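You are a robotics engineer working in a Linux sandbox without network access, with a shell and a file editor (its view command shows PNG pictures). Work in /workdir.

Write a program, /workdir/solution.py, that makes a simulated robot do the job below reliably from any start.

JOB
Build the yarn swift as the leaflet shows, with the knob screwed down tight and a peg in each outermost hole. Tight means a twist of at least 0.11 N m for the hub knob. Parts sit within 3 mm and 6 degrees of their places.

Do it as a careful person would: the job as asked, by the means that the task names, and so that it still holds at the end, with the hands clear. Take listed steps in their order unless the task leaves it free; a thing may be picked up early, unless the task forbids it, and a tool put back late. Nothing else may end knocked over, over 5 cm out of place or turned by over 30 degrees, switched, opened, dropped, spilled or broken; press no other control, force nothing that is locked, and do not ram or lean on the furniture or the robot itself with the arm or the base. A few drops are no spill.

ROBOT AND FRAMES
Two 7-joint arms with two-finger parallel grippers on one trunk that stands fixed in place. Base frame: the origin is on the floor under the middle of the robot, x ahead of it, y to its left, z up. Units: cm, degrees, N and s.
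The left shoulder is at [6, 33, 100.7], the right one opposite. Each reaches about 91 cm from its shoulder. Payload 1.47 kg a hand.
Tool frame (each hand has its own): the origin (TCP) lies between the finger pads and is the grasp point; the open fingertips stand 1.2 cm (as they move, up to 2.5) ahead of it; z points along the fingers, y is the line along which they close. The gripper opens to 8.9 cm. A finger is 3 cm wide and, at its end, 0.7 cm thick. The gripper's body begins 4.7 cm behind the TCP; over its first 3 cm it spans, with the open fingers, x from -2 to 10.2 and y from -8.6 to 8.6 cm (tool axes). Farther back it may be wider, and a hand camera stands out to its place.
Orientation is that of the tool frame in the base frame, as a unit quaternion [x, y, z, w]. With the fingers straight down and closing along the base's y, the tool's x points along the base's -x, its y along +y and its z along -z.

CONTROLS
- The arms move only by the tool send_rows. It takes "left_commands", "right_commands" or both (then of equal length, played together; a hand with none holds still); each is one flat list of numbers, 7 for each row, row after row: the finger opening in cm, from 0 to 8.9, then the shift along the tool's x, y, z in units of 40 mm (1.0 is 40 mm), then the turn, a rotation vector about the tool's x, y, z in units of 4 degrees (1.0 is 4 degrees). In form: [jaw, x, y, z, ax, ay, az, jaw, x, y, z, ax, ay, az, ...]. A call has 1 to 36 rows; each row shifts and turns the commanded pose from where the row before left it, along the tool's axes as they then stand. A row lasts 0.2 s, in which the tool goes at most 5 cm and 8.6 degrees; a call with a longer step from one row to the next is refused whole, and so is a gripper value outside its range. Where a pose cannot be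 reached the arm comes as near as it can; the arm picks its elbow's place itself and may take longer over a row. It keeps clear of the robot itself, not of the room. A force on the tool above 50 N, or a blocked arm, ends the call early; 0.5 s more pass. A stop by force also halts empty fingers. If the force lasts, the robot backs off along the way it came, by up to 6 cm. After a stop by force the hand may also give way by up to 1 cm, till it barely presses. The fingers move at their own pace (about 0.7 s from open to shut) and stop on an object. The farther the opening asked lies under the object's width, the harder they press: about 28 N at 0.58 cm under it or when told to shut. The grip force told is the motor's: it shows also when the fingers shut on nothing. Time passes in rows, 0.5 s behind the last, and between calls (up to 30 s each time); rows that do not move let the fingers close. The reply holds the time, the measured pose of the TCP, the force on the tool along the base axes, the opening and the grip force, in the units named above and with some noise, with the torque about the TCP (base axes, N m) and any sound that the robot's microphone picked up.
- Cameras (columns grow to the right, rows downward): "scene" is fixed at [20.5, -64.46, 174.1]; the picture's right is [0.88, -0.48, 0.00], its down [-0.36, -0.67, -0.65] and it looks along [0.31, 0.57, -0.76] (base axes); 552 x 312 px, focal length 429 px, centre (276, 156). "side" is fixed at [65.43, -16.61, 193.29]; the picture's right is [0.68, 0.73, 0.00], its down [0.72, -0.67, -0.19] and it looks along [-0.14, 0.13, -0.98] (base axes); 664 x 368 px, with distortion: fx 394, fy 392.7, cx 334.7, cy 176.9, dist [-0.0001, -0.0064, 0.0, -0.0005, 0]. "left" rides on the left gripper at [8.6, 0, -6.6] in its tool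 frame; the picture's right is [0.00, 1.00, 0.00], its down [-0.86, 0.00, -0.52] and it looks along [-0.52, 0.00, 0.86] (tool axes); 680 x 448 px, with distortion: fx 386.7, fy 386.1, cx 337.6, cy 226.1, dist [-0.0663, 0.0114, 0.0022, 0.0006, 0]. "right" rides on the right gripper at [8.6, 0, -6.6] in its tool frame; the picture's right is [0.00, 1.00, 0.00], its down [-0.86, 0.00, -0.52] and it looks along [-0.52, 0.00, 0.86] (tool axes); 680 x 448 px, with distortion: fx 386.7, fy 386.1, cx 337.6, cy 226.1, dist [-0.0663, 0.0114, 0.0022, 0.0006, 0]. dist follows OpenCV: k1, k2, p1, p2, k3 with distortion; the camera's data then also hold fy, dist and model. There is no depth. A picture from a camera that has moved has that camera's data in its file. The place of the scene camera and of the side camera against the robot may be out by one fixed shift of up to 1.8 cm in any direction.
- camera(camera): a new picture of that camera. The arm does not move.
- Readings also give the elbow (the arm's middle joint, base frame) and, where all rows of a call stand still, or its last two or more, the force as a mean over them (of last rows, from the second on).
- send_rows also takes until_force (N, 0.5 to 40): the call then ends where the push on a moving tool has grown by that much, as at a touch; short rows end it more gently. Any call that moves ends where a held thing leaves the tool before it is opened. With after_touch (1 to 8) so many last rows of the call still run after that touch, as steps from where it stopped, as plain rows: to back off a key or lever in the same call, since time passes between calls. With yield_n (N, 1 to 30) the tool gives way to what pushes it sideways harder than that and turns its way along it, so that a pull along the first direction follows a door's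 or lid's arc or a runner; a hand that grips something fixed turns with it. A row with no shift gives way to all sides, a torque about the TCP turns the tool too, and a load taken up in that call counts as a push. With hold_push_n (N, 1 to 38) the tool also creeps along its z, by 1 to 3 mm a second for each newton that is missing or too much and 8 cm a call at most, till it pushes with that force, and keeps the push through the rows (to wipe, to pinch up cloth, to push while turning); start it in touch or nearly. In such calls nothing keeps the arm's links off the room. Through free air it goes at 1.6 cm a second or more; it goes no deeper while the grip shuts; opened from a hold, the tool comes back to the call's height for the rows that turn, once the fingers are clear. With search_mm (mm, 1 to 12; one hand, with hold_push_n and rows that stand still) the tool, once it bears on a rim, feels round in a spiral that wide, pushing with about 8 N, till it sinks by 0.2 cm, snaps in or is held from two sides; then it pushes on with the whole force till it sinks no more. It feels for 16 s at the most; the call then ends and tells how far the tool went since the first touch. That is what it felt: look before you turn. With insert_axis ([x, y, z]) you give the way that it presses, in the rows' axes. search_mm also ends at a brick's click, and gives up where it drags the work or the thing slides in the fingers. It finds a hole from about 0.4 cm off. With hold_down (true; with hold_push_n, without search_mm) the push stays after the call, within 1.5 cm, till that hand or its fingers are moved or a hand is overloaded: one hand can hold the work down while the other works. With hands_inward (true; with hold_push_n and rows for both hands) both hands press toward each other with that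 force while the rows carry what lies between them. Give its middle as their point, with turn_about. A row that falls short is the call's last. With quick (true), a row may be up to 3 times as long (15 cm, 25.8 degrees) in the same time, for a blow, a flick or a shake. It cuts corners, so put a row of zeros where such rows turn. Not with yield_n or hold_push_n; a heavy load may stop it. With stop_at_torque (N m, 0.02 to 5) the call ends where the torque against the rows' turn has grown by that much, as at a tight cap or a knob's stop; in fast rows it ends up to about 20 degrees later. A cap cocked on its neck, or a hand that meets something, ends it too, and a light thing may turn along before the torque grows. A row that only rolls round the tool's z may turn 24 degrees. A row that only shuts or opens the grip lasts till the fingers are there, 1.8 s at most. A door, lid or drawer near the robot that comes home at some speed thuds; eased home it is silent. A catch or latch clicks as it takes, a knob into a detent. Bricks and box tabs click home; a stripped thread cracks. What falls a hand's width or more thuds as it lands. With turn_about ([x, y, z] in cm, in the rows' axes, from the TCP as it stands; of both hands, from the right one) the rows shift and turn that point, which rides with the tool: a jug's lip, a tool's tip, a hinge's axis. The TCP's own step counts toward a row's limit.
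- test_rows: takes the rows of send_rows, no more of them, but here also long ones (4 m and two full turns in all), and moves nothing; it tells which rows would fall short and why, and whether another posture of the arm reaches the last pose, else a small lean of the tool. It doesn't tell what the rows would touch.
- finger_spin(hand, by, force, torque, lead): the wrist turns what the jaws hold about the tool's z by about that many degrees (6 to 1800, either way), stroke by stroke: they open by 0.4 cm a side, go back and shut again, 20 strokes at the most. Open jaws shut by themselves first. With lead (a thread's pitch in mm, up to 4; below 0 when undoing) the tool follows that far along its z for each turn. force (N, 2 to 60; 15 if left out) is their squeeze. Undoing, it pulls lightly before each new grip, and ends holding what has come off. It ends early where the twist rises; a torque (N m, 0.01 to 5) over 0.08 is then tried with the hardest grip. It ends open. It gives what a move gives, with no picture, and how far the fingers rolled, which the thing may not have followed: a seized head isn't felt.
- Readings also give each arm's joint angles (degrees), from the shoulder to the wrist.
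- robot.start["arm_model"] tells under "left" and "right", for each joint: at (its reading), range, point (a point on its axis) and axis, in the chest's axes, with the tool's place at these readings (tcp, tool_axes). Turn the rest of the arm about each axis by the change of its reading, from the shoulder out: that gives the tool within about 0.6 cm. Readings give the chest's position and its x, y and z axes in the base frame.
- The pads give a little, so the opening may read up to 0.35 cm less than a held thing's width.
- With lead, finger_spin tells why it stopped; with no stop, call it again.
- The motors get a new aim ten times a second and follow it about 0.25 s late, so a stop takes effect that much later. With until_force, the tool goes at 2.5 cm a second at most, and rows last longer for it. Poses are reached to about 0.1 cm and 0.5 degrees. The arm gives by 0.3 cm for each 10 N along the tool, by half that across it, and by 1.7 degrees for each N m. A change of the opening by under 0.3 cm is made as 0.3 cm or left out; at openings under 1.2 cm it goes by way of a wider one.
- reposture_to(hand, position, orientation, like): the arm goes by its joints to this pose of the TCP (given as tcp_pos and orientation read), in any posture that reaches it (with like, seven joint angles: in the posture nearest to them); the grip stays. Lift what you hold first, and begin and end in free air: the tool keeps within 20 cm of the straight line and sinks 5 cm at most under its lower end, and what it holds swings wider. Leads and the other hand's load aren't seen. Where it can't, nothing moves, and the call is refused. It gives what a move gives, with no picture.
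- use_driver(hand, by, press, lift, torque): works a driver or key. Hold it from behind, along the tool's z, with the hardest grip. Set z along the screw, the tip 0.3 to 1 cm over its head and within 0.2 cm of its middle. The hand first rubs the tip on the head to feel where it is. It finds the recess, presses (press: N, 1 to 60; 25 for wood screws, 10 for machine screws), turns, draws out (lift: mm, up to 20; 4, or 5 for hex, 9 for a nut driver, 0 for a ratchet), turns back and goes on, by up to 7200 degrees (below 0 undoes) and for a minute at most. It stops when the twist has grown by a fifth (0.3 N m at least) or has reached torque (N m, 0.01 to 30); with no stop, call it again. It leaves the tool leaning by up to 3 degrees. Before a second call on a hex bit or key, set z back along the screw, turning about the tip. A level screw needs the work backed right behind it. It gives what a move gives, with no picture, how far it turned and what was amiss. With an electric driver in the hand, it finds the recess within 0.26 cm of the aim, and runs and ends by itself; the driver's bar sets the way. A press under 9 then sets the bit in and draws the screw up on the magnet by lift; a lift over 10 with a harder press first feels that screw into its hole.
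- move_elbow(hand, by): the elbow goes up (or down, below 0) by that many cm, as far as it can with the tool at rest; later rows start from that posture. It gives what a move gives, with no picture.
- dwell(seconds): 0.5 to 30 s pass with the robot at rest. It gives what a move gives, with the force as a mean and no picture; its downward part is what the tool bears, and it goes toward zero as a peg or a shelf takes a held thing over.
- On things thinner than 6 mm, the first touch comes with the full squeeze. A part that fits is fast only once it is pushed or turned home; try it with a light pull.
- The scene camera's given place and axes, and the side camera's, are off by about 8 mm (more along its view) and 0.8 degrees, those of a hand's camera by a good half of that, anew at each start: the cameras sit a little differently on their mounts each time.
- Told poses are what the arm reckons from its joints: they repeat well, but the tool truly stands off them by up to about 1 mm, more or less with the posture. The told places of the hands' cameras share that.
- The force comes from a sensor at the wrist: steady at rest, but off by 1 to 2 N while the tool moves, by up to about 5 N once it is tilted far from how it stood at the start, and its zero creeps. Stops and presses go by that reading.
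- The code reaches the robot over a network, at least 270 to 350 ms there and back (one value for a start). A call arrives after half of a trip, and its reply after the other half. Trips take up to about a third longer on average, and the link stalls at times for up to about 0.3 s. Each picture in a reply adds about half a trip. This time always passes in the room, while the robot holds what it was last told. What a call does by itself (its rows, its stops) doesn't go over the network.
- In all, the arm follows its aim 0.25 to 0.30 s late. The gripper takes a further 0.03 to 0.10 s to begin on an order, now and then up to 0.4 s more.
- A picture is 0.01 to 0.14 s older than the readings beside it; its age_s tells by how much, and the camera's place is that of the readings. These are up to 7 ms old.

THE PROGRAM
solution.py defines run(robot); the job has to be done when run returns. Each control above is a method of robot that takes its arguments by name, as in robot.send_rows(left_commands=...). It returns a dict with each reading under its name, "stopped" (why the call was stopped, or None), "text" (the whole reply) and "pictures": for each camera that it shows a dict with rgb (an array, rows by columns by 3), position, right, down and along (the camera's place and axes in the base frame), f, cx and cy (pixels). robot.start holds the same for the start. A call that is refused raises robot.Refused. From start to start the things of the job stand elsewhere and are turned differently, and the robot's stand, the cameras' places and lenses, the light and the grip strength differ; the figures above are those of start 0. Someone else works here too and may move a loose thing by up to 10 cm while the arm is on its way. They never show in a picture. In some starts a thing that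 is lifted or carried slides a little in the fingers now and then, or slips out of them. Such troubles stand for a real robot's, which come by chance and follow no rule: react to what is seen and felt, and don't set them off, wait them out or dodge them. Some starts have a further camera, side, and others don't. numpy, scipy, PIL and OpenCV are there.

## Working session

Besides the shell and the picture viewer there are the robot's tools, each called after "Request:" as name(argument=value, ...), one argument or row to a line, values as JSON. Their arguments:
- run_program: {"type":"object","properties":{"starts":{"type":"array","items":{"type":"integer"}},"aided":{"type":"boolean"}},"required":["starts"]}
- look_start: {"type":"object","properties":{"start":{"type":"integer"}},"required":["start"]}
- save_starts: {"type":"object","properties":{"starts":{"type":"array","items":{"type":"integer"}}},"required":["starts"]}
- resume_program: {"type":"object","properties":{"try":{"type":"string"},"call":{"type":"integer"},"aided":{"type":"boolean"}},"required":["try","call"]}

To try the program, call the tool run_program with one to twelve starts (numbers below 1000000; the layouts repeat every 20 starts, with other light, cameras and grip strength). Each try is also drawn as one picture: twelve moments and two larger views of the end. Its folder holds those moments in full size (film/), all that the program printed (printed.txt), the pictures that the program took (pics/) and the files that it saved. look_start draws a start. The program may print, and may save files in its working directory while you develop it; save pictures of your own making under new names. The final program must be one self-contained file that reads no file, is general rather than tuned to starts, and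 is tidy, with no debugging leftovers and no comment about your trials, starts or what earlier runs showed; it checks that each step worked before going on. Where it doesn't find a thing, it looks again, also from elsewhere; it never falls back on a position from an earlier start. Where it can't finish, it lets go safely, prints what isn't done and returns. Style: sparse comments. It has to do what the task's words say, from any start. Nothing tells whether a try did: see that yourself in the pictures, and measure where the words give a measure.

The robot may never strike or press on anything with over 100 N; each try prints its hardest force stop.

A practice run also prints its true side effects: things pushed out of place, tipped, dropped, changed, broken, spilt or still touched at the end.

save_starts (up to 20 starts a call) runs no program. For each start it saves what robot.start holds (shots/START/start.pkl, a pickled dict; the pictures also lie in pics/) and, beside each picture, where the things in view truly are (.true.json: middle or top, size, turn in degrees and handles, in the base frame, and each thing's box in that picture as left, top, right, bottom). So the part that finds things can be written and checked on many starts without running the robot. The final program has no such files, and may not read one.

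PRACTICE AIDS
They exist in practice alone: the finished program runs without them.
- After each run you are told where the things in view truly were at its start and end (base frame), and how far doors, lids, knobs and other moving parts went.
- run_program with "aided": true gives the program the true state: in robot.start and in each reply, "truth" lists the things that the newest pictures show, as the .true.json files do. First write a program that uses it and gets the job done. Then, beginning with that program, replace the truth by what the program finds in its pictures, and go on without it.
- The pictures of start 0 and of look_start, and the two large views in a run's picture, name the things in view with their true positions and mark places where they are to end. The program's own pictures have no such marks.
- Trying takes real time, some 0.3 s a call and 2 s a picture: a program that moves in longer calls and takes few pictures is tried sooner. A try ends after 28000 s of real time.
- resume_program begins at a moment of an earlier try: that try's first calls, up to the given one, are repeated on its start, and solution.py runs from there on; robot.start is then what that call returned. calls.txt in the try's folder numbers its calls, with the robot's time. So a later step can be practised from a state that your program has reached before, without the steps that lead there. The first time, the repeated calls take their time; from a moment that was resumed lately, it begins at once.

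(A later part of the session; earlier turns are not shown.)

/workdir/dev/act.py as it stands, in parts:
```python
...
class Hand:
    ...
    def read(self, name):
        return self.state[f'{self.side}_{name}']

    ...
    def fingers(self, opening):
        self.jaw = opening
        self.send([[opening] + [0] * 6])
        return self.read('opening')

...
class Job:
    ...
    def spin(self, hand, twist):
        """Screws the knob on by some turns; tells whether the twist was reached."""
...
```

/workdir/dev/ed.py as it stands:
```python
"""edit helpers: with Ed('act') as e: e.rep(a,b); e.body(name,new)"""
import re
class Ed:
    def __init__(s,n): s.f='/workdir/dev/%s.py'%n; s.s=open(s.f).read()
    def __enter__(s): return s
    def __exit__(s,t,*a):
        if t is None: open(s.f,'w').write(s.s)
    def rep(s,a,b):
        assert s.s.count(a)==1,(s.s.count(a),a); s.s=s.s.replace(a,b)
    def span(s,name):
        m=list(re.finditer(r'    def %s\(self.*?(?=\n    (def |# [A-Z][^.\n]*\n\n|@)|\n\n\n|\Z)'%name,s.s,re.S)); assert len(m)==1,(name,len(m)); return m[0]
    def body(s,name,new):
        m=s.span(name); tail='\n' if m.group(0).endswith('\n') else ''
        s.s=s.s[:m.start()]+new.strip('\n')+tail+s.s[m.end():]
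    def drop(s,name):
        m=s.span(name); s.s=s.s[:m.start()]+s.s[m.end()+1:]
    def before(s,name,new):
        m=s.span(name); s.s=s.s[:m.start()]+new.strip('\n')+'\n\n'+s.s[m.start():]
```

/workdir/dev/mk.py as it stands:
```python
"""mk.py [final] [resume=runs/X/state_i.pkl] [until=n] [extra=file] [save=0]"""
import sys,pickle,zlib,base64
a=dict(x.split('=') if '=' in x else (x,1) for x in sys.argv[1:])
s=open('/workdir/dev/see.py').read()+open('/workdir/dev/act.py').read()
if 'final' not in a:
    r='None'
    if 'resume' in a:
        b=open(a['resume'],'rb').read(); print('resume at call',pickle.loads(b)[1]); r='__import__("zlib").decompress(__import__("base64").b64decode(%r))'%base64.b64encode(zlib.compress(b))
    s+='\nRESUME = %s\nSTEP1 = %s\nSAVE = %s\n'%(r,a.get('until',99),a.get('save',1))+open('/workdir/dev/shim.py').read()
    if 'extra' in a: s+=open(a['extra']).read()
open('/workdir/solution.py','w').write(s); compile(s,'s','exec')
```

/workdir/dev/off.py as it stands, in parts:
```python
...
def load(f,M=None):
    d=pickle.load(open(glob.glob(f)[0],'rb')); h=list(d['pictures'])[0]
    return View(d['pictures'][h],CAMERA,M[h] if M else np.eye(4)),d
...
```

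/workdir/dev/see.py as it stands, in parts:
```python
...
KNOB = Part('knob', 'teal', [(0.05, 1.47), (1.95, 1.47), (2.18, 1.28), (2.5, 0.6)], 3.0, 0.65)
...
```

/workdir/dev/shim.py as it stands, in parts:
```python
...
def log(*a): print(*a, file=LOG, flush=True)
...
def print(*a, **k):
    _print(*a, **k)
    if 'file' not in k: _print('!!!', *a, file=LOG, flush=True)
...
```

```bash
cd /workdir; cmp solution.py old/final_v4.py
grep -h ' finger ' runs/029*/log.txt runs/032*/log.txt runs/037*/log.txt | grep STOP | sed -E 's/.* (.) n=0.*j \[.*, (-?[0-9]+)\] \{.*rolled.: ([0-9.]+).*/\1:\2(\3)/' | tr '\n' ' '; echo; python - <<'EOF'
import pickle,glob
f=sorted(glob.glob('shots/*/start.pkl'))[0]
d=pickle.load(open(f,'rb'))
for h in ('left','right'): print(h,d['arm_model'][h]['range'][6])
EOF
sed -n '/    def spin(self/,/    # The pegs/p' dev/act.py; grep -n 'TWISTS' dev/act.py
```

```text
r:27(353.0) r:54(364.0) r:50(358.0) r:63(370.0) r:50(369.0) r:30(353.0) r:97(384.0) r:136(360.0) l:-44(429.0) r:47(358.0) l:-44(367.0) l:-58(405.0) l:-101(299.0) r:-5(362.0) r:22(359.0) r:72(380.0) r:51(365.0) r:27(344.0) r:30(339.0) r:46(361.0) r:39(335.0) r:-20(359.0) r:-42(348.0) r:27(330.0) r:44(354.0) r:24(355.0) r:-16(362.0) r:30(333.0) r:18(367.0) r:51(359.0) 
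left [-175.0, 175.0]
right [-175.0, 175.0]
    def spin(self, hand, twist):
        """Screws the knob on by some turns; tells whether the twist was reached."""
        hand.part = hand.held = None
        hand.state = self.robot.finger_spin(hand=hand.side, by=900, lead=1.0, torque=twist)
        hand.jaw, stop = KNOB.width + 1.5, hand.state['stopped']
        if stop and 'twist' not in stop:
            raise Trouble(f'screwing the knob down stopped: {stop}')
        return bool(stop)

    def fit_knob(self):
        self.tight = False
        if KNOB not in self.built:
            self.spin(self.put_on_post(KNOB), TWISTS[0])
        for twist in TWISTS:
            hand, _ = self.over_hub()
            hand.jaw = KNOB.width + 1.5
            grip = over(*self.seat(KNOB)[:3, 3] + (0, 0, 0.55 + fingertips(KNOB.width)), heading_of(hand.pose()))
            hand.move(raised(grip, 4))
            if hand.press(4, 4, 0.3) > 0.3:
                raise Trouble('the fingers met something on the way to the knob')
            self.tight = self.spin(hand, twist)
            hand.rise(6)
            if self.tight:
                return

    # The pegs
165:TWISTS = (0.16, 0.16, 0.16, 0.16, 0.14, 0.125)
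768:            self.spin(self.put_on_post(KNOB), TWISTS[0])
769:        for twist in TWISTS:
```

```bash
cd /workdir; python - <<'EOF'
import sys; sys.path.insert(0,'dev')
from ed import Ed
with Ed('act') as e:
    e.rep("TWISTS = (0.16, 0.16, 0.16, 0.16, 0.14, 0.125)\n","TWISTS = (0.16, 0.16, 0.16, 0.16, 0.14, 0.125)\nTIGHT, LAST_TWIST = 0.11, 0.2\n")
    e.before('fit_knob','''
    def snug(self, hand):
        """Gives the knob a last slow turn, which the foot may follow; tells whether the wrist felt it to be tight."""
        idle = hand.read('wrist_torque')[2]
        hand.fingers(0)
        stopped = hand.send([[0, 0, 0, 0, 0, 0, 0.25]] * 24, stop_at_torque=LAST_TWIST)
        felt = hand.read('wrist_torque')[2] - idle
        hand.fingers(KNOB.width + 1.5)
        return stopped or felt > 1.1 * TIGHT
''')
    e.rep("self.tight = self.spin(hand, twist)\n","self.tight = self.spin(hand, twist) and self.snug(hand)\n")
EOF
cat > dev/x_twist.py <<'EOF'

_snug = Job.snug
def snug(self, hand):
    r, h = self.robot, hand.side
    def truth():
        t = r.camera(camera=h)['truth']
        k = [x for x in t if 'knob' in x['name']]; f = [x for x in t if 'foot' in x['name']]
        return f"rel {(k[0]['yaw'] - f[0]['yaw']) % 360:.0f} foot {f[0]['yaw']:.0f}" if k and f else None
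    out = [f'spun {truth()}']
    _s = hand.send
    def send(rows, **k):
        s = _s(rows, **k)
        if k: out.append(f"stop {(hand.state['stopped'] or '')[:60]!r} torque {hand.read('wrist_torque')[2]}")
        return s
    hand.send = send
    ok = _snug(self, hand)
    del hand.send
    out.append(f'{ok} snug {truth()}')
    hand.fingers(0)
    hand.send([[0, 0, 0, 0, 0, 0, 0.25]] * 18)
    out.append(f"on 18: torque {hand.read('wrist_torque')[2]} {truth()}")
    hand.fingers(4.5)
    log('EXP probe', h, '; '.join(out))
    return ok
Job.snug = snug
EOF
python dev/mk.py until=6 extra=dev/x_twist.py save=0; sed -n '/    def snug(self/,/    # The pegs/p' dev/act.py
```

```text
    def snug(self, hand):
        """Gives the knob a last slow turn, which the foot may follow; tells whether the wrist felt it to be tight."""
        idle = hand.read('wrist_torque')[2]
        hand.fingers(0)
        stopped = hand.send([[0, 0, 0, 0, 0, 0, 0.25]] * 24, stop_at_torque=LAST_TWIST)
        felt = hand.read('wrist_torque')[2] - idle
        hand.fingers(KNOB.width + 1.5)
        return stopped or felt > 1.1 * TIGHT

    def fit_knob(self):
        self.tight = False
        if KNOB not in self.built:
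            self.spin(self.put_on_post(KNOB), TWISTS[0])
        for twist in TWISTS:
            hand, _ = self.over_hub()
            hand.jaw = KNOB.width + 1.5
            grip = over(*self.seat(KNOB)[:3, 3] + (0, 0, 0.55 + fingertips(KNOB.width)), heading_of(hand.pose()))
            hand.move(raised(grip, 4))
            if hand.press(4, 4, 0.3) > 0.3:
                raise Trouble('the fingers met something on the way to the knob')
            self.tight = self.spin(hand, twist) and self.snug(hand)
            hand.rise(6)
            if self.tight:
                return

    # The pegs
```

Request:
run_program(
  starts=[113,114,115,116,117,118,119,120,121],
  aided=true,
)

```text
start 113: the program ran to its end; ended at 621 s after 223 calls; force stops 0; side effects: none; picture: runs/039_start113/film.png
truly, at the start (base frame, cm): swift foot middle [43.9, -3.1, 79.5], turned 61.0 degrees; hub spacer middle [65.4, -18.1, 76.4], turned 25.0 degrees; slip washer middle [42.0, -32.8, 76.3], turned 90.0 degrees; swift arm middle [49.3, 18.7, 76.2], turned 173.0 degrees; swift arm middle [51.6, 33.2, 76.2], turned -180.0 degrees; skein peg middle [51.5, -24.8, 80.1], turned 90.0 degrees; skein peg middle [59.5, -24.7, 80.1], turned 90.0 degrees; skein peg middle [51.5, -32.8, 80.1], turned 90.0 degrees; skein peg middle [59.5, -32.7, 80.1], turned 90.0 degrees; hub knob middle [36.4, 9.0, 76.5], turned 163.0 degrees; swift project board middle [51.3, 0.2, 75.4], turned -90.0 degrees
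truly, at the end (base frame, cm): swift foot middle [43.9, -3.1, 79.5], turned 51.0 degrees; hub spacer middle [43.9, -3.0, 79.0], turned 37.0 degrees; slip washer middle [43.9, -3.1, 80.3], turned 51.0 degrees; swift arm middle [43.9, -3.1, 81.4], turned 150.0 degrees; swift arm middle [43.9, -3.1, 81.4], turned 60.0 degrees; skein peg middle [51.5, -24.8, 80.1], turned 90.0 degrees; skein peg middle [59.5, -24.7, 80.1], turned 90.0 degrees; skein peg middle [51.5, -32.8, 80.1], turned 90.0 degrees; skein peg middle [59.5, -32.7, 80.1], turned 90.0 degrees; hub knob middle [43.9, -3.1, 83.7], turned 137.0 degrees
Trying to put on the arm with the notch down: the arm with the notch down slipped out of the fingers
Not done: put in peg 1, put in peg 2, put in peg 3, put in peg 4
calls 223 clock 620 real 1111

start 114: the program ran to its end; ended at 735 s after 275 calls; force stops 0; side effects: none; picture: runs/039_start114/film.png
truly, at the start (base frame, cm): swift foot middle [51.5, 24.6, 79.5], turned -139.0 degrees; hub spacer middle [30.7, 26.5, 76.4], turned 122.0 degrees; slip washer middle [32.1, -16.3, 76.3], turned 90.0 degrees; swift arm middle [42.1, 41.7, 76.2], turned 180.0 degrees; swift arm middle [42.1, 49.7, 76.2], turned 180.0 degrees; skein peg middle [41.6, -8.3, 80.1], turned 90.0 degrees; skein peg middle [49.6, -8.3, 80.1], turned 90.0 degrees; skein peg middle [41.6, -16.3, 80.1], turned 90.0 degrees; skein peg middle [49.6, -16.3, 80.1], turned 90.0 degrees; hub knob middle [32.0, 6.5, 76.5], turned 27.0 degrees; swift project board middle [41.6, 16.7, 75.4], turned -90.0 degrees; yarn swift leaflet middle [75.4, 7.6, 87.3], turned -80.0 degrees
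truly, at the end (base frame, cm): swift foot middle [42.7, 12.1, 79.5], turned -179.0 degrees; hub spacer middle [42.7, 12.1, 79.0], turned 83.0 degrees; slip washer middle [42.6, 12.1, 80.3], turned 130.0 degrees; swift arm middle [42.7, 12.1, 81.4], turned 145.0 degrees; swift arm middle [42.7, 12.1, 81.4], turned 55.0 degrees; skein peg middle [41.6, -8.3, 80.1], turned 90.0 degrees; skein peg middle [49.6, -8.3, 80.1], turned 90.0 degrees; skein peg middle [41.6, -16.3, 80.1], turned 90.0 degrees; skein peg middle [49.6, -16.3, 80.1], turned 90.0 degrees; hub knob middle [42.7, 12.1, 83.7], turned 22.0 degrees
Trying to put on the spacer: the spacer slipped out of the fingers
Trying to put on the arm with the notch up: the arm with the notch up slipped out of the fingers
Not done: put in peg 1, put in peg 2, put in peg 3, put in peg 4
calls 275 clock 735 real 1255

start 115: the program ran to its end; ended at 724 s after 255 calls; force stops 0; side effects: none; picture: runs/039_start115/film.png
truly, at the start (base frame, cm): swift foot middle [55.0, 6.5, 79.5], turned 114.0 degrees; hub spacer middle [63.5, -11.9, 76.4], turned -178.0 degrees; slip washer middle [47.0, -27.0, 76.3], turned 90.0 degrees; swift arm middle [53.4, 29.7, 76.2], turned 171.0 degrees; swift arm middle [57.0, 39.0, 76.2], turned -180.0 degrees; skein peg middle [56.5, -19.0, 80.1], turned 90.0 degrees; skein peg middle [64.5, -19.0, 80.1], turned 90.0 degrees; skein peg middle [56.5, -27.0, 80.1], turned 90.0 degrees; skein peg middle [64.5, -27.0, 80.1], turned 90.0 degrees; hub knob middle [52.2, -9.8, 76.5], turned 117.0 degrees; swift project board middle [56.5, 6.0, 75.4], turned -90.0 degrees
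truly, at the end (base frame, cm): swift foot middle [49.0, 2.7, 79.5], turned 109.0 degrees; hub spacer middle [49.0, 2.7, 79.0], turned -168.0 degrees; slip washer middle [49.0, 2.7, 80.3], turned 60.0 degrees; swift arm middle [49.1, 2.7, 81.4], turned 141.0 degrees; swift arm middle [49.1, 2.7, 81.4], turned -128.0 degrees; skein peg middle [56.5, -19.0, 80.1], turned 90.0 degrees; skein peg middle [64.5, -19.0, 80.1], turned 90.0 degrees; skein peg middle [56.5, -27.0, 80.1], turned 90.0 degrees; skein peg middle [64.5, -27.0, 80.1], turned 90.0 degrees; hub knob middle [49.0, 2.7, 83.7], turned 131.0 degrees
Trying to put on the spacer: the spacer slid in the fingers
Not done: put in peg 1, put in peg 2, put in peg 3, put in peg 4
calls 255 clock 724 real 1345

start 116: the program ran to its end; ended at 812 s after 311 calls; force stops 0; side effects: none; picture: runs/039_start116/film.png
truly, at the start (base frame, cm): swift foot middle [52.3, 14.3, 79.5], turned -133.0 degrees; hub spacer middle [39.9, -30.8, 76.4], turned -120.0 degrees; slip washer middle [41.3, -21.6, 76.3], turned 89.0 degrees; swift arm middle [52.0, 36.3, 76.2], turned 179.0 degrees; swift arm middle [52.1, 44.3, 76.2], turned 179.0 degrees; skein peg middle [50.9, -13.7, 80.1], turned 89.0 degrees; skein peg middle [58.9, -13.8, 80.1], turned 89.0 degrees; skein peg middle [50.8, -21.7, 80.1], turned 89.0 degrees; skein peg middle [58.8, -21.8, 80.1], turned 89.0 degrees; hub knob middle [60.8, -8.1, 76.5], turned -117.0 degrees; swift project board middle [51.2, 11.3, 75.4], turned -91.0 degrees
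truly, at the end (base frame, cm): swift foot middle [44.0, 6.8, 79.5], turned -130.0 degrees; hub spacer middle [44.1, 6.9, 79.0], turned -84.0 degrees; slip washer middle [44.0, 6.8, 80.3], turned 54.0 degrees; swift arm middle [44.1, 6.8, 81.4], turned 119.0 degrees; swift arm middle [44.1, 6.8, 81.4], turned -151.0 degrees; skein peg middle [50.9, -13.7, 80.1], turned 89.0 degrees; skein peg middle [58.9, -13.8, 80.1], turned 89.0 degrees; skein peg middle [50.8, -21.7, 80.1], turned 89.0 degrees; skein peg middle [58.8, -21.8, 80.1], turned 89.0 degrees; hub knob middle [44.0, 6.8, 83.7], turned -97.0 degrees
Trying to stand the foot: there is no room to build where the foot stands now
Not done: put in peg 1, put in peg 2, put in peg 3, put in peg 4
calls 311 clock 812 real 1357

start 117: the program ran to its end; ended at 581 s after 210 calls; force stops 0; side effects: none; picture: runs/039_start117/film.png
truly, at the start (base frame, cm): swift foot middle [49.0, -7.0, 79.5], turned 159.0 degrees; hub spacer middle [56.0, -42.0, 76.4], turned 65.0 degrees; slip washer middle [37.2, -33.3, 76.3], turned 90.0 degrees; swift arm middle [45.5, 22.6, 76.2], turned 167.0 degrees; swift arm middle [47.0, 32.7, 76.2], turned -180.0 degrees; skein peg middle [46.7, -25.3, 80.1], turned 90.0 degrees; skein peg middle [54.7, -25.3, 80.1], turned 90.0 degrees; skein peg middle [46.7, -33.3, 80.1], turned 90.0 degrees; skein peg middle [54.7, -33.3, 80.1], turned 90.0 degrees; hub knob middle [62.5, -12.3, 76.5], turned 63.0 degrees; swift project board middle [46.6, -0.3, 75.4], turned -90.0 degrees; yarn swift leaflet middle [79.0, -4.1, 87.3], turned -90.0 degrees
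truly, at the end (base frame, cm): swift foot middle [45.8, -3.2, 79.5], turned 148.0 degrees; hub spacer middle [45.9, -3.2, 79.0], turned 95.0 degrees; slip washer middle [45.9, -3.2, 80.3], turned 180.0 degrees; swift arm middle [45.9, -3.2, 81.4], turned 114.0 degrees; swift arm middle [45.9, -3.2, 81.4], turned -156.0 degrees; skein peg middle [46.7, -25.3, 80.1], turned 90.0 degrees; skein peg middle [54.7, -25.3, 80.1], turned 90.0 degrees; skein peg middle [46.7, -33.3, 80.1], turned 90.0 degrees; skein peg middle [54.7, -33.3, 80.1], turned 90.0 degrees; hub knob middle [45.8, -3.2, 83.7], turned -2.0 degrees
Not done: put in peg 1, put in peg 2, put in peg 3, put in peg 4
calls 210 clock 581 real 1138

start 118: the program ran to its end; ended at 588 s after 209 calls; force stops 0; side effects: none; picture: runs/039_start118/film.png
truly, at the start (base frame, cm): swift foot middle [58.4, 10.8, 79.5], turned -180.0 degrees; hub spacer middle [40.1, -9.8, 76.4], turned 103.0 degrees; slip washer middle [35.9, -19.2, 76.3], turned 90.0 degrees; swift arm middle [44.5, 28.9, 76.2], turned -161.0 degrees; swift arm middle [46.4, 46.7, 76.2], turned 180.0 degrees; skein peg middle [45.5, -11.3, 80.1], turned 90.0 degrees; skein peg middle [53.5, -11.4, 80.1], turned 90.0 degrees; skein peg middle [45.4, -19.3, 80.1], turned 90.0 degrees; skein peg middle [53.4, -19.4, 80.1], turned 90.0 degrees; hub knob middle [62.4, 0.7, 76.5], turned 10.0 degrees; swift project board middle [45.7, 13.7, 75.4], turned -90.0 degrees
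truly, at the end (base frame, cm): swift foot middle [37.7, 10.1, 79.5], turned 157.0 degrees; hub spacer middle [37.7, 10.1, 79.0], turned 89.0 degrees; slip washer middle [37.8, 10.1, 80.3], turned 136.0 degrees; swift arm middle [37.8, 10.1, 81.4], turned 166.0 degrees; swift arm middle [37.8, 10.1, 81.4], turned 76.0 degrees; skein peg middle [45.5, -11.3, 80.1], turned 90.0 degrees; skein peg middle [53.5, -11.4, 80.1], turned 90.0 degrees; skein peg middle [45.4, -19.3, 80.1], turned 90.0 degrees; skein peg middle [53.4, -19.4, 80.1], turned 90.0 degrees; hub knob middle [37.7, 10.1, 83.7], turned -18.0 degrees
Not done: put in peg 1, put in peg 2, put in peg 3, put in peg 4
calls 209 clock 588 real 1063

start 119: the program ran to its end; ended at 584 s after 210 calls; force stops 0; side effects: none; picture: runs/039_start119/film.png
truly, at the start (base frame, cm): swift foot middle [48.7, 11.3, 79.5], turned -34.0 degrees; hub spacer middle [59.7, -32.5, 76.4], turned 4.0 degrees; slip washer middle [41.8, -25.7, 76.3], turned 91.0 degrees; swift arm middle [52.5, 28.3, 76.2], turned -16.0 degrees; swift arm middle [50.8, 40.4, 76.2], turned -179.0 degrees; skein peg middle [51.2, -17.6, 80.1], turned 91.0 degrees; skein peg middle [59.2, -17.5, 80.1], turned 91.0 degrees; skein peg middle [51.3, -25.6, 80.1], turned 91.0 degrees; skein peg middle [59.3, -25.5, 80.1], turned 91.0 degrees; hub knob middle [34.2, -9.8, 76.5], turned -161.0 degrees; swift project board middle [50.8, 7.4, 75.4], turned -89.0 degrees
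truly, at the end (base frame, cm): swift foot middle [43.6, 5.0, 79.5], turned -52.0 degrees; hub spacer middle [43.6, 5.0, 79.0], turned 40.0 degrees; slip washer middle [43.5, 5.0, 80.3], turned 58.0 degrees; swift arm middle [43.6, 5.0, 81.4], turned -71.0 degrees; swift arm middle [43.6, 5.0, 81.4], turned -162.0 degrees; skein peg middle [51.2, -17.6, 80.1], turned 91.0 degrees; skein peg middle [59.2, -17.5, 80.1], turned 91.0 degrees; skein peg middle [51.3, -25.6, 80.1], turned 91.0 degrees; skein peg middle [59.3, -25.5, 80.1], turned 91.0 degrees; hub knob middle [43.6, 5.0, 83.7], turned -149.0 degrees
Not done: put in peg 1, put in peg 2, put in peg 3, put in peg 4
calls 210 clock 584 real 1099

start 120: the program ran to its end; ended at 693 s after 241 calls; force stops 0; side effects: none; picture: runs/039_start120/film.png
truly, at the start (base frame, cm): swift foot middle [57.8, 19.4, 79.5], turned -76.0 degrees; hub spacer middle [63.2, -34.9, 76.4], turned -149.0 degrees; slip washer middle [47.0, -27.0, 76.3], turned 90.0 degrees; swift arm middle [57.0, 31.0, 76.2], turned 180.0 degrees; swift arm middle [57.0, 39.0, 76.2], turned -180.0 degrees; skein peg middle [56.5, -19.0, 80.1], turned 90.0 degrees; skein peg middle [64.5, -19.0, 80.1], turned 90.0 degrees; skein peg middle [56.5, -27.0, 80.1], turned 90.0 degrees; skein peg middle [64.5, -27.0, 80.1], turned 90.0 degrees; hub knob middle [42.0, -19.0, 76.5], turned 88.0 degrees; swift project board middle [56.5, 6.0, 75.4], turned -90.0 degrees
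truly, at the end (base frame, cm): swift foot middle [48.5, 0.3, 79.5], turned -124.0 degrees; hub spacer middle [48.4, 0.3, 79.0], turned -151.0 degrees; slip washer middle [48.5, 0.3, 80.3], turned 29.0 degrees; swift arm middle [48.5, 0.3, 81.4], turned 113.0 degrees; swift arm middle [48.5, 0.3, 81.4], turned -157.0 degrees; skein peg middle [56.5, -19.0, 80.1], turned 90.0 degrees; skein peg middle [64.5, -19.0, 80.1], turned 90.0 degrees; skein peg middle [56.5, -27.0, 80.1], turned 90.0 degrees; skein peg middle [64.5, -27.0, 80.1], turned 90.0 degrees; hub knob middle [48.5, 0.3, 83.7], turned 82.0 degrees
Trying to put on the spacer: the spacer is not where it was
Not done: put in peg 1, put in peg 2, put in peg 3, put in peg 4
calls 241 clock 693 real 1301

start 121: the program ran to its end; ended at 585 s after 207 calls; force stops 0; side effects: none; picture: runs/039_start121/film.png
truly, at the start (base frame, cm): swift foot middle [40.1, 9.8, 79.5], turned -134.0 degrees; hub spacer middle [43.8, -20.9, 76.4], turned 132.0 degrees; slip washer middle [35.9, -13.0, 76.3], turned 90.0 degrees; swift arm middle [43.7, 42.0, 76.2], turned -1.0 degrees; swift arm middle [45.8, 53.0, 76.2], turned -180.0 degrees; skein peg middle [45.3, -5.0, 80.1], turned 90.0 degrees; skein peg middle [53.3, -5.0, 80.1], turned 90.0 degrees; skein peg middle [45.4, -13.0, 80.1], turned 90.0 degrees; skein peg middle [53.4, -13.0, 80.1], turned 90.0 degrees; hub knob middle [49.4, 30.9, 76.5], turned -163.0 degrees; swift project board middle [45.3, 20.0, 75.4], turned -90.0 degrees; yarn swift leaflet middle [80.5, 14.7, 87.3], turned -99.0 degrees
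truly, at the end (base frame, cm): swift foot middle [36.8, 14.4, 79.5], turned -136.0 degrees; hub spacer middle [36.8, 14.5, 79.0], turned 166.0 degrees; slip washer middle [36.7, 14.4, 80.3], turned 144.0 degrees; swift arm middle [36.8, 14.4, 81.4], turned -18.0 degrees; swift arm middle [36.8, 14.5, 81.4], turned 72.0 degrees; skein peg middle [45.3, -5.0, 80.1], turned 90.0 degrees; skein peg middle [53.3, -5.0, 80.1], turned 90.0 degrees; skein peg middle [45.3, -13.0, 80.1], turned 90.0 degrees; skein peg middle [53.3, -13.0, 80.1], turned 90.0 degrees; hub knob middle [36.8, 14.4, 83.7], turned 149.0 degrees
Not done: put in peg 1, put in peg 2, put in peg 3, put in peg 4
calls 207 clock 585 real 1067
```

```bash
cd /workdir; cp old/final_v4.py solution.py; grep -H 'EXP probe' runs/039_*/log.txt | sed 's/runs.039_//; s/.log.txt:EXP probe//'; grep -h '!!!' runs/039_*/log.txt | grep -v -E 'calls|Not done' | cut -c1-220 | sort | uniq -c
```

```text
start113 right spun rel 97 foot 51; stop 'stopped in row 8 (right hand): the torque grew by the amount' torque -0.13; True snug rel 92 foot 51; on 18: torque 0.28 rel 86 foot 51
start114 left spun rel 203 foot -168; stop 'stopped in row 3 (left hand): the torque grew by the amount ' torque 0.0; True snug rel 202 foot -168; on 18: torque 0.25 rel 201 foot -179
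start115 right spun rel 32 foot 109; stop 'stopped in row 6 (right hand): the torque grew by the amount' torque -0.05; True snug rel 27 foot 109; on 18: torque 0.06 rel 22 foot 109
start116 right spun rel 35 foot -130; stop 'stopped in row 3 (right hand): the torque grew by the amount' torque -0.01; True snug rel 34 foot -130; on 18: torque 0.23 rel 33 foot -130
start117 right spun rel 218 foot 160; stop 'stopped in row 12 (right hand): the torque grew by the amoun' torque -0.15; True snug rel 210 foot 160; on 18: torque 0.28 rel 210 foot 148
start118 right spun rel 194 foot 160; stop 'stopped in row 6 (right hand): the torque grew by the amount' torque -0.15; True snug rel 190 foot 160; on 18: torque 0.22 rel 185 foot 157
start119 left spun rel 270 foot -45; stop 'stopped in row 3 (left hand): the torque grew by the amount ' torque 0.0; True snug rel 268 foot -45; on 18: torque 0.26 rel 263 foot -52
start120 right spun rel 220 foot -115; stop 'stopped in row 16 (right hand): the torque grew by the amoun' torque -0.04; True snug rel 212 foot -115; on 18: torque 0.26 rel 206 foot -124
start121 left spun rel 295 foot -136; stop 'stopped in row 8 (left hand): the torque grew by the amount ' torque -0.09; True snug rel 291 foot -136; on 18: torque 0.26 rel 285 foot -136
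      1 !!! ODD STOP stopped in row 12 (right hand): the torque grew by the amount asked; the commanded pose is now the measured one
      1 !!! ODD STOP stopped in row 16 (right hand): the torque grew by the amount asked; the commanded pose is now the measured one
      2 !!! ODD STOP stopped in row 3 (left hand): the torque grew by the amount asked; the commanded pose is now the measured one
      1 !!! ODD STOP stopped in row 3 (right hand): the torque grew by the amount asked; the commanded pose is now the measured one
      1 !!! ODD STOP stopped in row 5 (left hand): the held thing left the tool; the commanded pose is now the measured one
      1 !!! ODD STOP stopped in row 5 (right hand): the held thing left the tool; the commanded pose is now the measured one
      1 !!! ODD STOP stopped in row 6 (left hand): the held thing left the tool; the commanded pose is now the measured one
      2 !!! ODD STOP stopped in row 6 (right hand): the torque grew by the amount asked; the commanded pose is now the measured one
      1 !!! ODD STOP stopped in row 8 (left hand): the torque grew by the amount asked; the commanded pose is now the measured one
      1 !!! ODD STOP stopped in row 8 (right hand): the torque grew by the amount asked; the commanded pose is now the measured one
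      1 !!! Trying to put on the arm with the notch down: the arm with the notch down slipped out of the fingers
      1 !!! Trying to put on the arm with the notch up: the arm with the notch up slipped out of the fingers
      1 !!! Trying to put on the spacer: the spacer is not where it was
      1 !!! Trying to put on the spacer: the spacer slid in the fingers
      1 !!! Trying to put on the spacer: the spacer slipped out of the fingers
      1 !!! Trying to stand the foot: there is no room to build where the foot stands now
```

```bash
cd /workdir
python dev/mk.py final; cp solution.py old/final_v5.py; cp dev/act.py old/act_v5.py; diff old/final_v4.py solution.py; grep -n -E 'truth|open\(|pickle|import os' solution.py
```

```text
534a535
> TIGHT, LAST_TWIST = 0.11, 0.2
1133a1135,1143
>     def snug(self, hand):
>         """Gives the knob a last slow turn, which the foot may follow; tells whether the wrist felt it to be tight."""
>         idle = hand.read('wrist_torque')[2]
>         hand.fingers(0)
>         stopped = hand.send([[0, 0, 0, 0, 0, 0, 0.25]] * 24, stop_at_torque=LAST_TWIST)
>         felt = hand.read('wrist_torque')[2] - idle
>         hand.fingers(KNOB.width + 1.5)
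>         return stopped or felt > 1.1 * TIGHT
> 
1145c1155
<             self.tight = self.spin(hand, twist)
---
>             self.tight = self.spin(hand, twist) and self.snug(hand)
```

Request:
run_program(
  starts=[64,65,66,67,68,69,70,71,72,73,74,75],
)

```text
start 64: the program ran to its end; ended at 890 s after 352 calls; force stops 0; side effects: none; picture: runs/040_start64/film.png
truly, at the start (base frame, cm): swift foot middle [45.0, 20.5, 79.5], turned -20.0 degrees; hub spacer middle [66.6, 5.5, 76.4], turned -97.0 degrees; slip washer middle [41.6, -20.0, 76.3], turned 90.0 degrees; swift arm middle [51.1, 38.1, 76.2], turned -180.0 degrees; swift arm middle [51.1, 46.1, 76.2], turned -180.0 degrees; skein peg middle [51.0, -11.9, 80.1], turned 90.0 degrees; skein peg middle [59.0, -11.8, 80.1], turned 90.0 degrees; skein peg middle [51.1, -19.9, 80.1], turned 90.0 degrees; skein peg middle [59.1, -19.8, 80.1], turned 90.0 degrees; hub knob middle [65.2, -11.1, 76.5], turned 142.0 degrees; swift project board middle [50.8, 13.1, 75.4], turned -90.0 degrees
truly, at the end (base frame, cm): swift foot middle [43.2, 7.5, 79.5], turned -35.0 degrees; hub spacer middle [43.1, 7.5, 79.0], turned -78.0 degrees; slip washer middle [43.2, 7.5, 80.3], turned 50.0 degrees; swift arm middle [43.2, 7.5, 81.4], turned 156.0 degrees; swift arm middle [43.2, 7.5, 81.4], turned 67.0 degrees; skein peg middle [57.4, 1.2, 85.5], turned 126.0 degrees; skein peg middle [29.0, 13.8, 85.5], turned 160.0 degrees; skein peg middle [49.2, 21.8, 85.5], turned -168.0 degrees; skein peg middle [37.2, -6.8, 85.5], turned 33.0 degrees; hub knob middle [43.2, 7.5, 83.7], turned 169.0 degrees
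Trying to put in peg 2: the left hand fell short of its pose (out of reach)
The yarn swift is built.

start 65: the program ran to its end; ended at 937 s after 373 calls; force stops 0; side effects: none; picture: runs/040_start65/film.png
truly, at the start (base frame, cm): swift foot middle [29.6, 10.3, 79.5], turned 95.0 degrees; hub spacer middle [31.4, -7.9, 76.4], turned -174.0 degrees; slip washer middle [31.9, -30.4, 76.3], turned 90.0 degrees; swift arm middle [38.7, 26.2, 76.2], turned 13.0 degrees; swift arm middle [41.7, 35.6, 76.2], turned -180.0 degrees; skein peg middle [41.3, -22.4, 80.1], turned 90.0 degrees; skein peg middle [49.3, -22.4, 80.1], turned 90.0 degrees; skein peg middle [41.4, -30.4, 80.1], turned 90.0 degrees; skein peg middle [49.4, -30.4, 80.1], turned 90.0 degrees; hub knob middle [46.6, -37.0, 76.5], turned -55.0 degrees; swift project board middle [41.3, 2.6, 75.4], turned -90.0 degrees; yarn swift leaflet middle [76.2, -5.3, 87.3], turned -82.0 degrees
truly, at the end (base frame, cm): swift foot middle [33.6, 9.9, 79.5], turned 86.0 degrees; hub spacer middle [33.7, 9.9, 79.0], turned 179.0 degrees; slip washer middle [33.7, 9.9, 80.3], turned 135.0 degrees; swift arm middle [33.7, 9.9, 81.4], turned -68.0 degrees; swift arm middle [33.7, 9.9, 81.4], turned 23.0 degrees; skein peg middle [39.5, -4.5, 85.5], turned 75.0 degrees; skein peg middle [19.4, 3.8, 85.5], turned -13.0 degrees; skein peg middle [47.9, 16.0, 85.5], turned -2.0 degrees; skein peg middle [27.9, 24.2, 85.5], turned 147.0 degrees; hub knob middle [33.6, 9.9, 83.7], turned 12.0 degrees
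Trying to put on the spacer: the spacer slipped out of the fingers
Trying to put on the spacer: the spacer slipped out of the fingers
The yarn swift is built.

start 66: the program ran to its end; ended at 743 s after 301 calls; force stops 0; side effects: none; picture: runs/040_start66/film.png
truly, at the start (base frame, cm): swift foot middle [52.4, -4.9, 79.5], turned -87.0 degrees; hub spacer middle [50.5, -37.4, 76.4], turned -102.0 degrees; slip washer middle [41.6, -32.3, 76.3], turned 90.0 degrees; swift arm middle [51.7, 25.7, 76.2], turned 180.0 degrees; swift arm middle [51.7, 33.7, 76.2], turned 180.0 degrees; skein peg middle [51.1, -24.3, 80.1], turned 90.0 degrees; skein peg middle [59.1, -24.3, 80.1], turned 90.0 degrees; skein peg middle [51.1, -32.3, 80.1], turned 90.0 degrees; skein peg middle [59.1, -32.3, 80.1], turned 90.0 degrees; hub knob middle [38.8, 9.5, 76.5], turned -130.0 degrees; swift project board middle [51.1, 0.7, 75.4], turned -90.0 degrees
truly, at the end (base frame, cm): swift foot middle [46.4, -2.2, 79.5], turned -97.0 degrees; hub spacer middle [46.4, -2.2, 79.0], turned -72.0 degrees; slip washer middle [46.4, -2.3, 80.3], turned -177.0 degrees; swift arm middle [46.4, -2.2, 81.4], turned 125.0 degrees; swift arm middle [46.4, -2.2, 81.4], turned 36.0 degrees; skein peg middle [55.3, -15.0, 85.5], turned 81.0 degrees; skein peg middle [33.9, -11.4, 85.5], turned 6.0 degrees; skein peg middle [59.0, 6.9, 85.5], turned 11.0 degrees; skein peg middle [37.6, 10.5, 85.5], turned 100.0 degrees; hub knob middle [46.4, -2.2, 83.7], turned -160.0 degrees
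The yarn swift is built.

start 67: the program ran to its end; ended at 827 s after 334 calls; force stops 0; side effects: none; picture: runs/040_start67/film.png
truly, at the start (base frame, cm): swift foot middle [58.0, -0.6, 79.5], turned -9.0 degrees; hub spacer middle [38.1, 20.5, 76.4], turned 167.0 degrees; slip washer middle [41.7, -19.5, 76.3], turned 91.0 degrees; swift arm middle [49.2, 30.4, 76.2], turned -14.0 degrees; swift arm middle [50.8, 46.6, 76.2], turned -179.0 degrees; skein peg middle [51.1, -11.4, 80.1], turned 91.0 degrees; skein peg middle [59.1, -11.3, 80.1], turned 91.0 degrees; skein peg middle [51.2, -19.4, 80.1], turned 91.0 degrees; skein peg middle [59.2, -19.3, 80.1], turned 91.0 degrees; hub knob middle [54.2, -23.8, 76.5], turned 149.0 degrees; swift project board middle [50.8, 13.6, 75.4], turned -89.0 degrees; yarn swift leaflet middle [83.9, 24.6, 87.3], turned -83.0 degrees
truly, at the end (base frame, cm): swift foot middle [42.3, 8.7, 79.5], turned -2.0 degrees; hub spacer middle [42.4, 8.7, 79.0], turned 145.0 degrees; slip washer middle [42.4, 8.7, 80.3], turned 55.0 degrees; swift arm middle [42.4, 8.7, 81.4], turned 75.0 degrees; swift arm middle [42.4, 8.8, 81.4], turned -16.0 degrees; skein peg middle [46.4, 23.7, 85.5], turned -140.0 degrees; skein peg middle [57.3, 4.4, 85.5], turned 105.0 degrees; skein peg middle [27.5, 13.1, 85.5], turned -122.0 degrees; skein peg middle [38.4, -6.2, 85.5], turned 91.0 degrees; hub knob middle [42.3, 8.7, 83.7], turned -167.0 degrees
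Trying to put in peg 4: the peg is not where it was
The yarn swift is built.

start 68: the program ran to its end; ended at 773 s after 311 calls; force stops 0; side effects: none; picture: runs/040_start68/film.png
truly, at the start (base frame, cm): swift foot middle [45.5, 17.7, 79.5], turned -118.0 degrees; hub spacer middle [53.1, -5.2, 76.4], turned -86.0 degrees; slip washer middle [46.4, -21.1, 76.3], turned 89.0 degrees; swift arm middle [63.3, 37.0, 76.2], turned 2.0 degrees; swift arm middle [57.1, 44.8, 76.2], turned 179.0 degrees; skein peg middle [56.0, -13.2, 80.1], turned 89.0 degrees; skein peg middle [64.0, -13.3, 80.1], turned 89.0 degrees; skein peg middle [55.9, -21.2, 80.1], turned 89.0 degrees; skein peg middle [63.9, -21.3, 80.1], turned 89.0 degrees; hub knob middle [59.0, -27.9, 76.5], turned -126.0 degrees; swift project board middle [56.2, 11.8, 75.4], turned -91.0 degrees
truly, at the end (base frame, cm): swift foot middle [46.9, 7.0, 79.5], turned -135.0 degrees; hub spacer middle [46.9, 7.0, 79.0], turned -77.0 degrees; slip washer middle [46.9, 7.0, 80.3], turned 53.0 degrees; swift arm middle [46.9, 7.0, 81.4], turned 173.0 degrees; swift arm middle [46.9, 7.0, 81.4], turned -95.0 degrees; skein peg middle [31.5, 8.9, 85.5], turned -48.0 degrees; skein peg middle [48.4, 22.5, 85.5], turned -172.0 degrees; skein peg middle [62.3, 5.2, 85.5], turned 128.0 degrees; skein peg middle [45.5, -8.4, 85.5], turned 29.0 degrees; hub knob middle [46.9, 7.0, 83.7], turned -139.0 degrees
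The yarn swift is built.

start 69: the program ran to its end; ended at 828 s after 317 calls; force stops 0; side effects: none; picture: runs/040_start69/film.png
truly, at the start (base frame, cm): swift foot middle [42.7, 26.8, 79.5], turned 126.0 degrees; hub spacer middle [33.4, 11.4, 76.4], turned -72.0 degrees; slip washer middle [32.0, -17.0, 76.3], turned 90.0 degrees; swift arm middle [42.0, 41.0, 76.2], turned -180.0 degrees; swift arm middle [42.0, 49.0, 76.2], turned -180.0 degrees; skein peg middle [41.5, -9.0, 80.1], turned 90.0 degrees; skein peg middle [49.5, -9.0, 80.1], turned 90.0 degrees; skein peg middle [41.5, -17.0, 80.1], turned 90.0 degrees; skein peg middle [49.5, -17.0, 80.1], turned 90.0 degrees; hub knob middle [55.4, -19.0, 76.5], turned -84.0 degrees; swift project board middle [41.5, 16.0, 75.4], turned -90.0 degrees
truly, at the end (base frame, cm): swift foot middle [44.7, 11.2, 79.5], turned 102.0 degrees; slip washer middle [44.7, 11.2, 80.3], turned 148.0 degrees; swift arm middle [44.7, 11.3, 81.4], turned 136.0 degrees; swift arm middle [44.7, 11.3, 81.4], turned -132.0 degrees; skein peg middle [34.3, -0.2, 85.5], turned -168.0 degrees; skein peg middle [33.6, 22.1, 85.5], turned 105.0 degrees; skein peg middle [55.2, 22.7, 85.5], turned 126.0 degrees; skein peg middle [55.9, 0.5, 85.5], turned -157.0 degrees; hub knob middle [44.7, 11.2, 83.7], turned -47.0 degrees
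Trying to stand the foot: the foot is not where it was
The yarn swift is built.

start 70: the program ran to its end; ended at 832 s after 334 calls; force stops 0; side effects: none; picture: runs/040_start70/film.png
truly, at the start (base frame, cm): swift foot middle [48.1, 8.3, 79.5], turned 137.0 degrees; hub spacer middle [61.5, -0.9, 76.4], turned -156.0 degrees; slip washer middle [47.3, -22.3, 76.3], turned 90.0 degrees; swift arm middle [56.3, 28.2, 76.2], turned -164.0 degrees; swift arm middle [56.7, 43.8, 76.2], turned -180.0 degrees; skein peg middle [56.7, -14.2, 80.1], turned 90.0 degrees; skein peg middle [64.7, -14.1, 80.1], turned 90.0 degrees; skein peg middle [56.8, -22.2, 80.1], turned 90.0 degrees; skein peg middle [64.8, -22.1, 80.1], turned 90.0 degrees; hub knob middle [59.7, -28.4, 76.5], turned -92.0 degrees; swift project board middle [56.5, 10.8, 75.4], turned -90.0 degrees
truly, at the end (base frame, cm): swift foot middle [47.9, 8.2, 79.5], turned 123.0 degrees; hub spacer middle [47.9, 8.2, 79.0], turned -156.0 degrees; slip washer middle [47.9, 8.2, 80.3], turned 29.0 degrees; swift arm middle [47.8, 8.2, 81.4], turned -36.0 degrees; swift arm middle [47.8, 8.2, 81.4], turned -124.0 degrees; skein peg middle [56.5, 21.0, 85.5], turned 157.0 degrees; skein peg middle [35.2, 17.3, 85.5], turned -71.0 degrees; skein peg middle [39.1, -4.6, 85.5], turned 18.0 degrees; skein peg middle [60.3, -0.9, 85.5], turned 109.0 degrees; hub knob middle [47.9, 8.2, 83.7], turned -61.0 degrees
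Trying to screw down the knob: the knob is not where it was
The yarn swift is built.

start 71: the program ran to its end; ended at 897 s after 362 calls; force stops 0; side effects: none; picture: runs/040_start71/film.png
truly, at the start (base frame, cm): swift foot middle [32.3, 28.8, 79.5], turned 169.0 degrees; hub spacer middle [30.2, -4.1, 76.4], turned 63.0 degrees; slip washer middle [31.7, -18.5, 76.3], turned 90.0 degrees; swift arm middle [41.5, 39.6, 76.2], turned -180.0 degrees; swift arm middle [41.5, 47.6, 76.2], turned -180.0 degrees; skein peg middle [41.2, -10.4, 80.1], turned 90.0 degrees; skein peg middle [49.2, -10.4, 80.1], turned 90.0 degrees; skein peg middle [41.2, -18.4, 80.1], turned 90.0 degrees; skein peg middle [49.2, -18.4, 80.1], turned 90.0 degrees; hub knob middle [47.0, -27.5, 76.5], turned 61.0 degrees; yarn swift leaflet middle [74.3, 17.0, 87.3], turned -96.0 degrees; swift project board middle [41.1, 14.6, 75.4], turned -90.0 degrees
truly, at the end (base frame, cm): swift foot middle [34.0, 11.8, 79.5], turned 127.0 degrees; hub spacer middle [34.0, 11.8, 79.0], turned 62.0 degrees; slip washer middle [34.0, 11.8, 80.3], turned 134.0 degrees; swift arm middle [34.1, 11.8, 81.4], turned 162.0 degrees; swift arm middle [34.0, 11.8, 81.4], turned 74.0 degrees; skein peg middle [48.9, 7.2, 85.5], turned 138.0 degrees; skein peg middle [38.4, 26.7, 85.5], turned 142.0 degrees; skein peg middle [19.3, 16.5, 85.5], turned -177.0 degrees; skein peg middle [29.7, -3.1, 85.5], turned 39.0 degrees; hub knob middle [34.0, 11.8, 83.7], turned 106.0 degrees
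Trying to put on the arm with the notch up: the fingers did not close on the arm with the notch up
The yarn swift is built.

start 72: the program ran to its end; ended at 975 s after 384 calls; force stops 0; side effects: none; picture: runs/040_start72/film.png
truly, at the start (base frame, cm): swift foot middle [55.1, 7.3, 79.5], turned 105.0 degrees; hub spacer middle [42.0, -8.8, 76.4], turned 45.0 degrees; slip washer middle [46.8, -37.8, 76.3], turned 90.0 degrees; swift arm middle [57.2, 20.2, 76.2], turned 180.0 degrees; swift arm middle [57.2, 28.2, 76.2], turned 180.0 degrees; skein peg middle [56.4, -29.8, 80.1], turned 90.0 degrees; skein peg middle [64.4, -29.9, 80.1], turned 90.0 degrees; skein peg middle [56.3, -37.8, 80.1], turned 90.0 degrees; skein peg middle [64.3, -37.9, 80.1], turned 90.0 degrees; hub knob middle [38.4, -31.3, 76.5], turned 63.0 degrees; swift project board middle [56.5, -4.8, 75.4], turned -90.0 degrees
truly, at the end (base frame, cm): swift foot middle [47.1, 0.7, 79.5], turned 102.0 degrees; hub spacer middle [47.2, 0.7, 79.0], turned 68.0 degrees; slip washer middle [47.2, 0.7, 80.3], turned -178.0 degrees; swift arm middle [47.2, 0.6, 81.4], turned 104.0 degrees; swift arm middle [47.2, 0.6, 81.4], turned 15.0 degrees; skein peg middle [51.0, -14.4, 85.5], turned 75.0 degrees; skein peg middle [32.2, -3.5, 85.5], turned -30.0 degrees; skein peg middle [62.1, 4.8, 85.5], turned 66.0 degrees; skein peg middle [43.4, 15.6, 85.5], turned 83.0 degrees; hub knob middle [47.1, 0.7, 83.7], turned 92.0 degrees
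Trying to stand the foot: the foot is not where it was
Trying to put on the washer: the washer does not go onto the post
The yarn swift is built.

start 73: the program ran to its end; ended at 798 s after 323 calls; force stops 0; side effects: none; picture: runs/040_start73/film.png
truly, at the start (base frame, cm): swift foot middle [43.9, -3.1, 79.5], turned 61.0 degrees; hub spacer middle [65.4, -18.1, 76.4], turned 25.0 degrees; slip washer middle [42.0, -32.8, 76.3], turned 90.0 degrees; swift arm middle [49.3, 18.7, 76.2], turned 173.0 degrees; swift arm middle [51.6, 33.2, 76.2], turned -180.0 degrees; skein peg middle [51.5, -24.8, 80.1], turned 90.0 degrees; skein peg middle [59.5, -24.7, 80.1], turned 90.0 degrees; skein peg middle [51.5, -32.8, 80.1], turned 90.0 degrees; skein peg middle [59.5, -32.7, 80.1], turned 90.0 degrees; hub knob middle [36.4, 9.0, 76.5], turned 163.0 degrees; swift project board middle [51.3, 0.2, 75.4], turned -90.0 degrees
truly, at the end (base frame, cm): swift foot middle [44.0, -3.1, 79.5], turned 50.0 degrees; hub spacer middle [44.0, -3.1, 79.0], turned 36.0 degrees; slip washer middle [44.0, -3.2, 80.3], turned 45.0 degrees; swift arm middle [44.0, -3.2, 81.4], turned 108.0 degrees; swift arm middle [44.0, -3.2, 81.4], turned 19.0 degrees; skein peg middle [48.8, -17.9, 85.5], turned 65.0 degrees; skein peg middle [58.6, 2.0, 85.5], turned -16.0 degrees; skein peg middle [29.4, -8.3, 85.5], turned -18.0 degrees; skein peg middle [39.2, 11.6, 85.5], turned 83.0 degrees; hub knob middle [44.0, -3.1, 83.7], turned 143.0 degrees
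Trying to put on the arm with the notch up: the fingers did not close on the arm with the notch up
The yarn swift is built.

start 74: the program ran to its end; ended at 766 s after 307 calls; force stops 0; side effects: none; picture: runs/040_start74/film.png
truly, at the start (base frame, cm): swift foot middle [51.5, 24.6, 79.5], turned -139.0 degrees; hub spacer middle [30.7, 26.5, 76.4], turned 122.0 degrees; slip washer middle [32.1, -16.3, 76.3], turned 90.0 degrees; swift arm middle [42.1, 41.7, 76.2], turned 180.0 degrees; swift arm middle [42.1, 49.7, 76.2], turned 180.0 degrees; skein peg middle [41.6, -8.3, 80.1], turned 90.0 degrees; skein peg middle [49.6, -8.3, 80.1], turned 90.0 degrees; skein peg middle [41.6, -16.3, 80.1], turned 90.0 degrees; skein peg middle [49.6, -16.3, 80.1], turned 90.0 degrees; hub knob middle [32.0, 6.5, 76.5], turned 27.0 degrees; swift project board middle [41.6, 16.7, 75.4], turned -90.0 degrees
truly, at the end (base frame, cm): swift foot middle [43.1, 12.0, 79.5], turned -168.0 degrees; hub spacer middle [43.1, 12.0, 79.0], turned 92.0 degrees; slip washer middle [43.1, 12.0, 80.3], turned 164.0 degrees; swift arm middle [43.0, 11.9, 81.4], turned 144.0 degrees; swift arm middle [43.0, 11.9, 81.4], turned 55.0 degrees; skein peg middle [34.2, -0.8, 85.5], turned 0.0 degrees; skein peg middle [30.6, 21.1, 85.5], turned 98.0 degrees; skein peg middle [51.9, 24.7, 85.5], turned 133.0 degrees; skein peg middle [55.5, 2.7, 85.5], turned 99.0 degrees; hub knob middle [43.1, 12.0, 83.7], turned 13.0 degrees
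The yarn swift is built.

start 75: the program ran to its end; ended at 808 s after 327 calls; force stops 0; side effects: none; picture: runs/040_start75/film.png
truly, at the start (base frame, cm): swift foot middle [55.0, 6.5, 79.5], turned 114.0 degrees; hub spacer middle [63.5, -11.9, 76.4], turned -178.0 degrees; slip washer middle [47.0, -27.0, 76.3], turned 90.0 degrees; swift arm middle [53.4, 29.7, 76.2], turned 171.0 degrees; swift arm middle [57.0, 39.0, 76.2], turned 180.0 degrees; skein peg middle [56.5, -19.0, 80.1], turned 90.0 degrees; skein peg middle [64.5, -19.0, 80.1], turned 90.0 degrees; skein peg middle [56.5, -27.0, 80.1], turned 90.0 degrees; skein peg middle [64.5, -27.0, 80.1], turned 90.0 degrees; hub knob middle [52.2, -9.8, 76.5], turned 117.0 degrees; swift project board middle [56.5, 6.0, 75.4], turned -90.0 degrees
truly, at the end (base frame, cm): swift foot middle [47.7, 3.5, 79.5], turned 110.0 degrees; hub spacer middle [47.8, 3.5, 79.0], turned -159.0 degrees; slip washer middle [47.7, 3.5, 80.3], turned 66.0 degrees; swift arm middle [47.8, 3.4, 81.4], turned -159.0 degrees; swift arm middle [47.8, 3.4, 81.4], turned 110.0 degrees; skein peg middle [62.3, 9.0, 85.5], turned 170.0 degrees; skein peg middle [53.1, -11.2, 85.5], turned 56.0 degrees; skein peg middle [33.3, -2.2, 85.5], turned -24.0 degrees; skein peg middle [42.5, 18.0, 85.5], turned 79.0 degrees; hub knob middle [47.7, 3.5, 83.7], turned 138.0 degrees
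The yarn swift is built.
```

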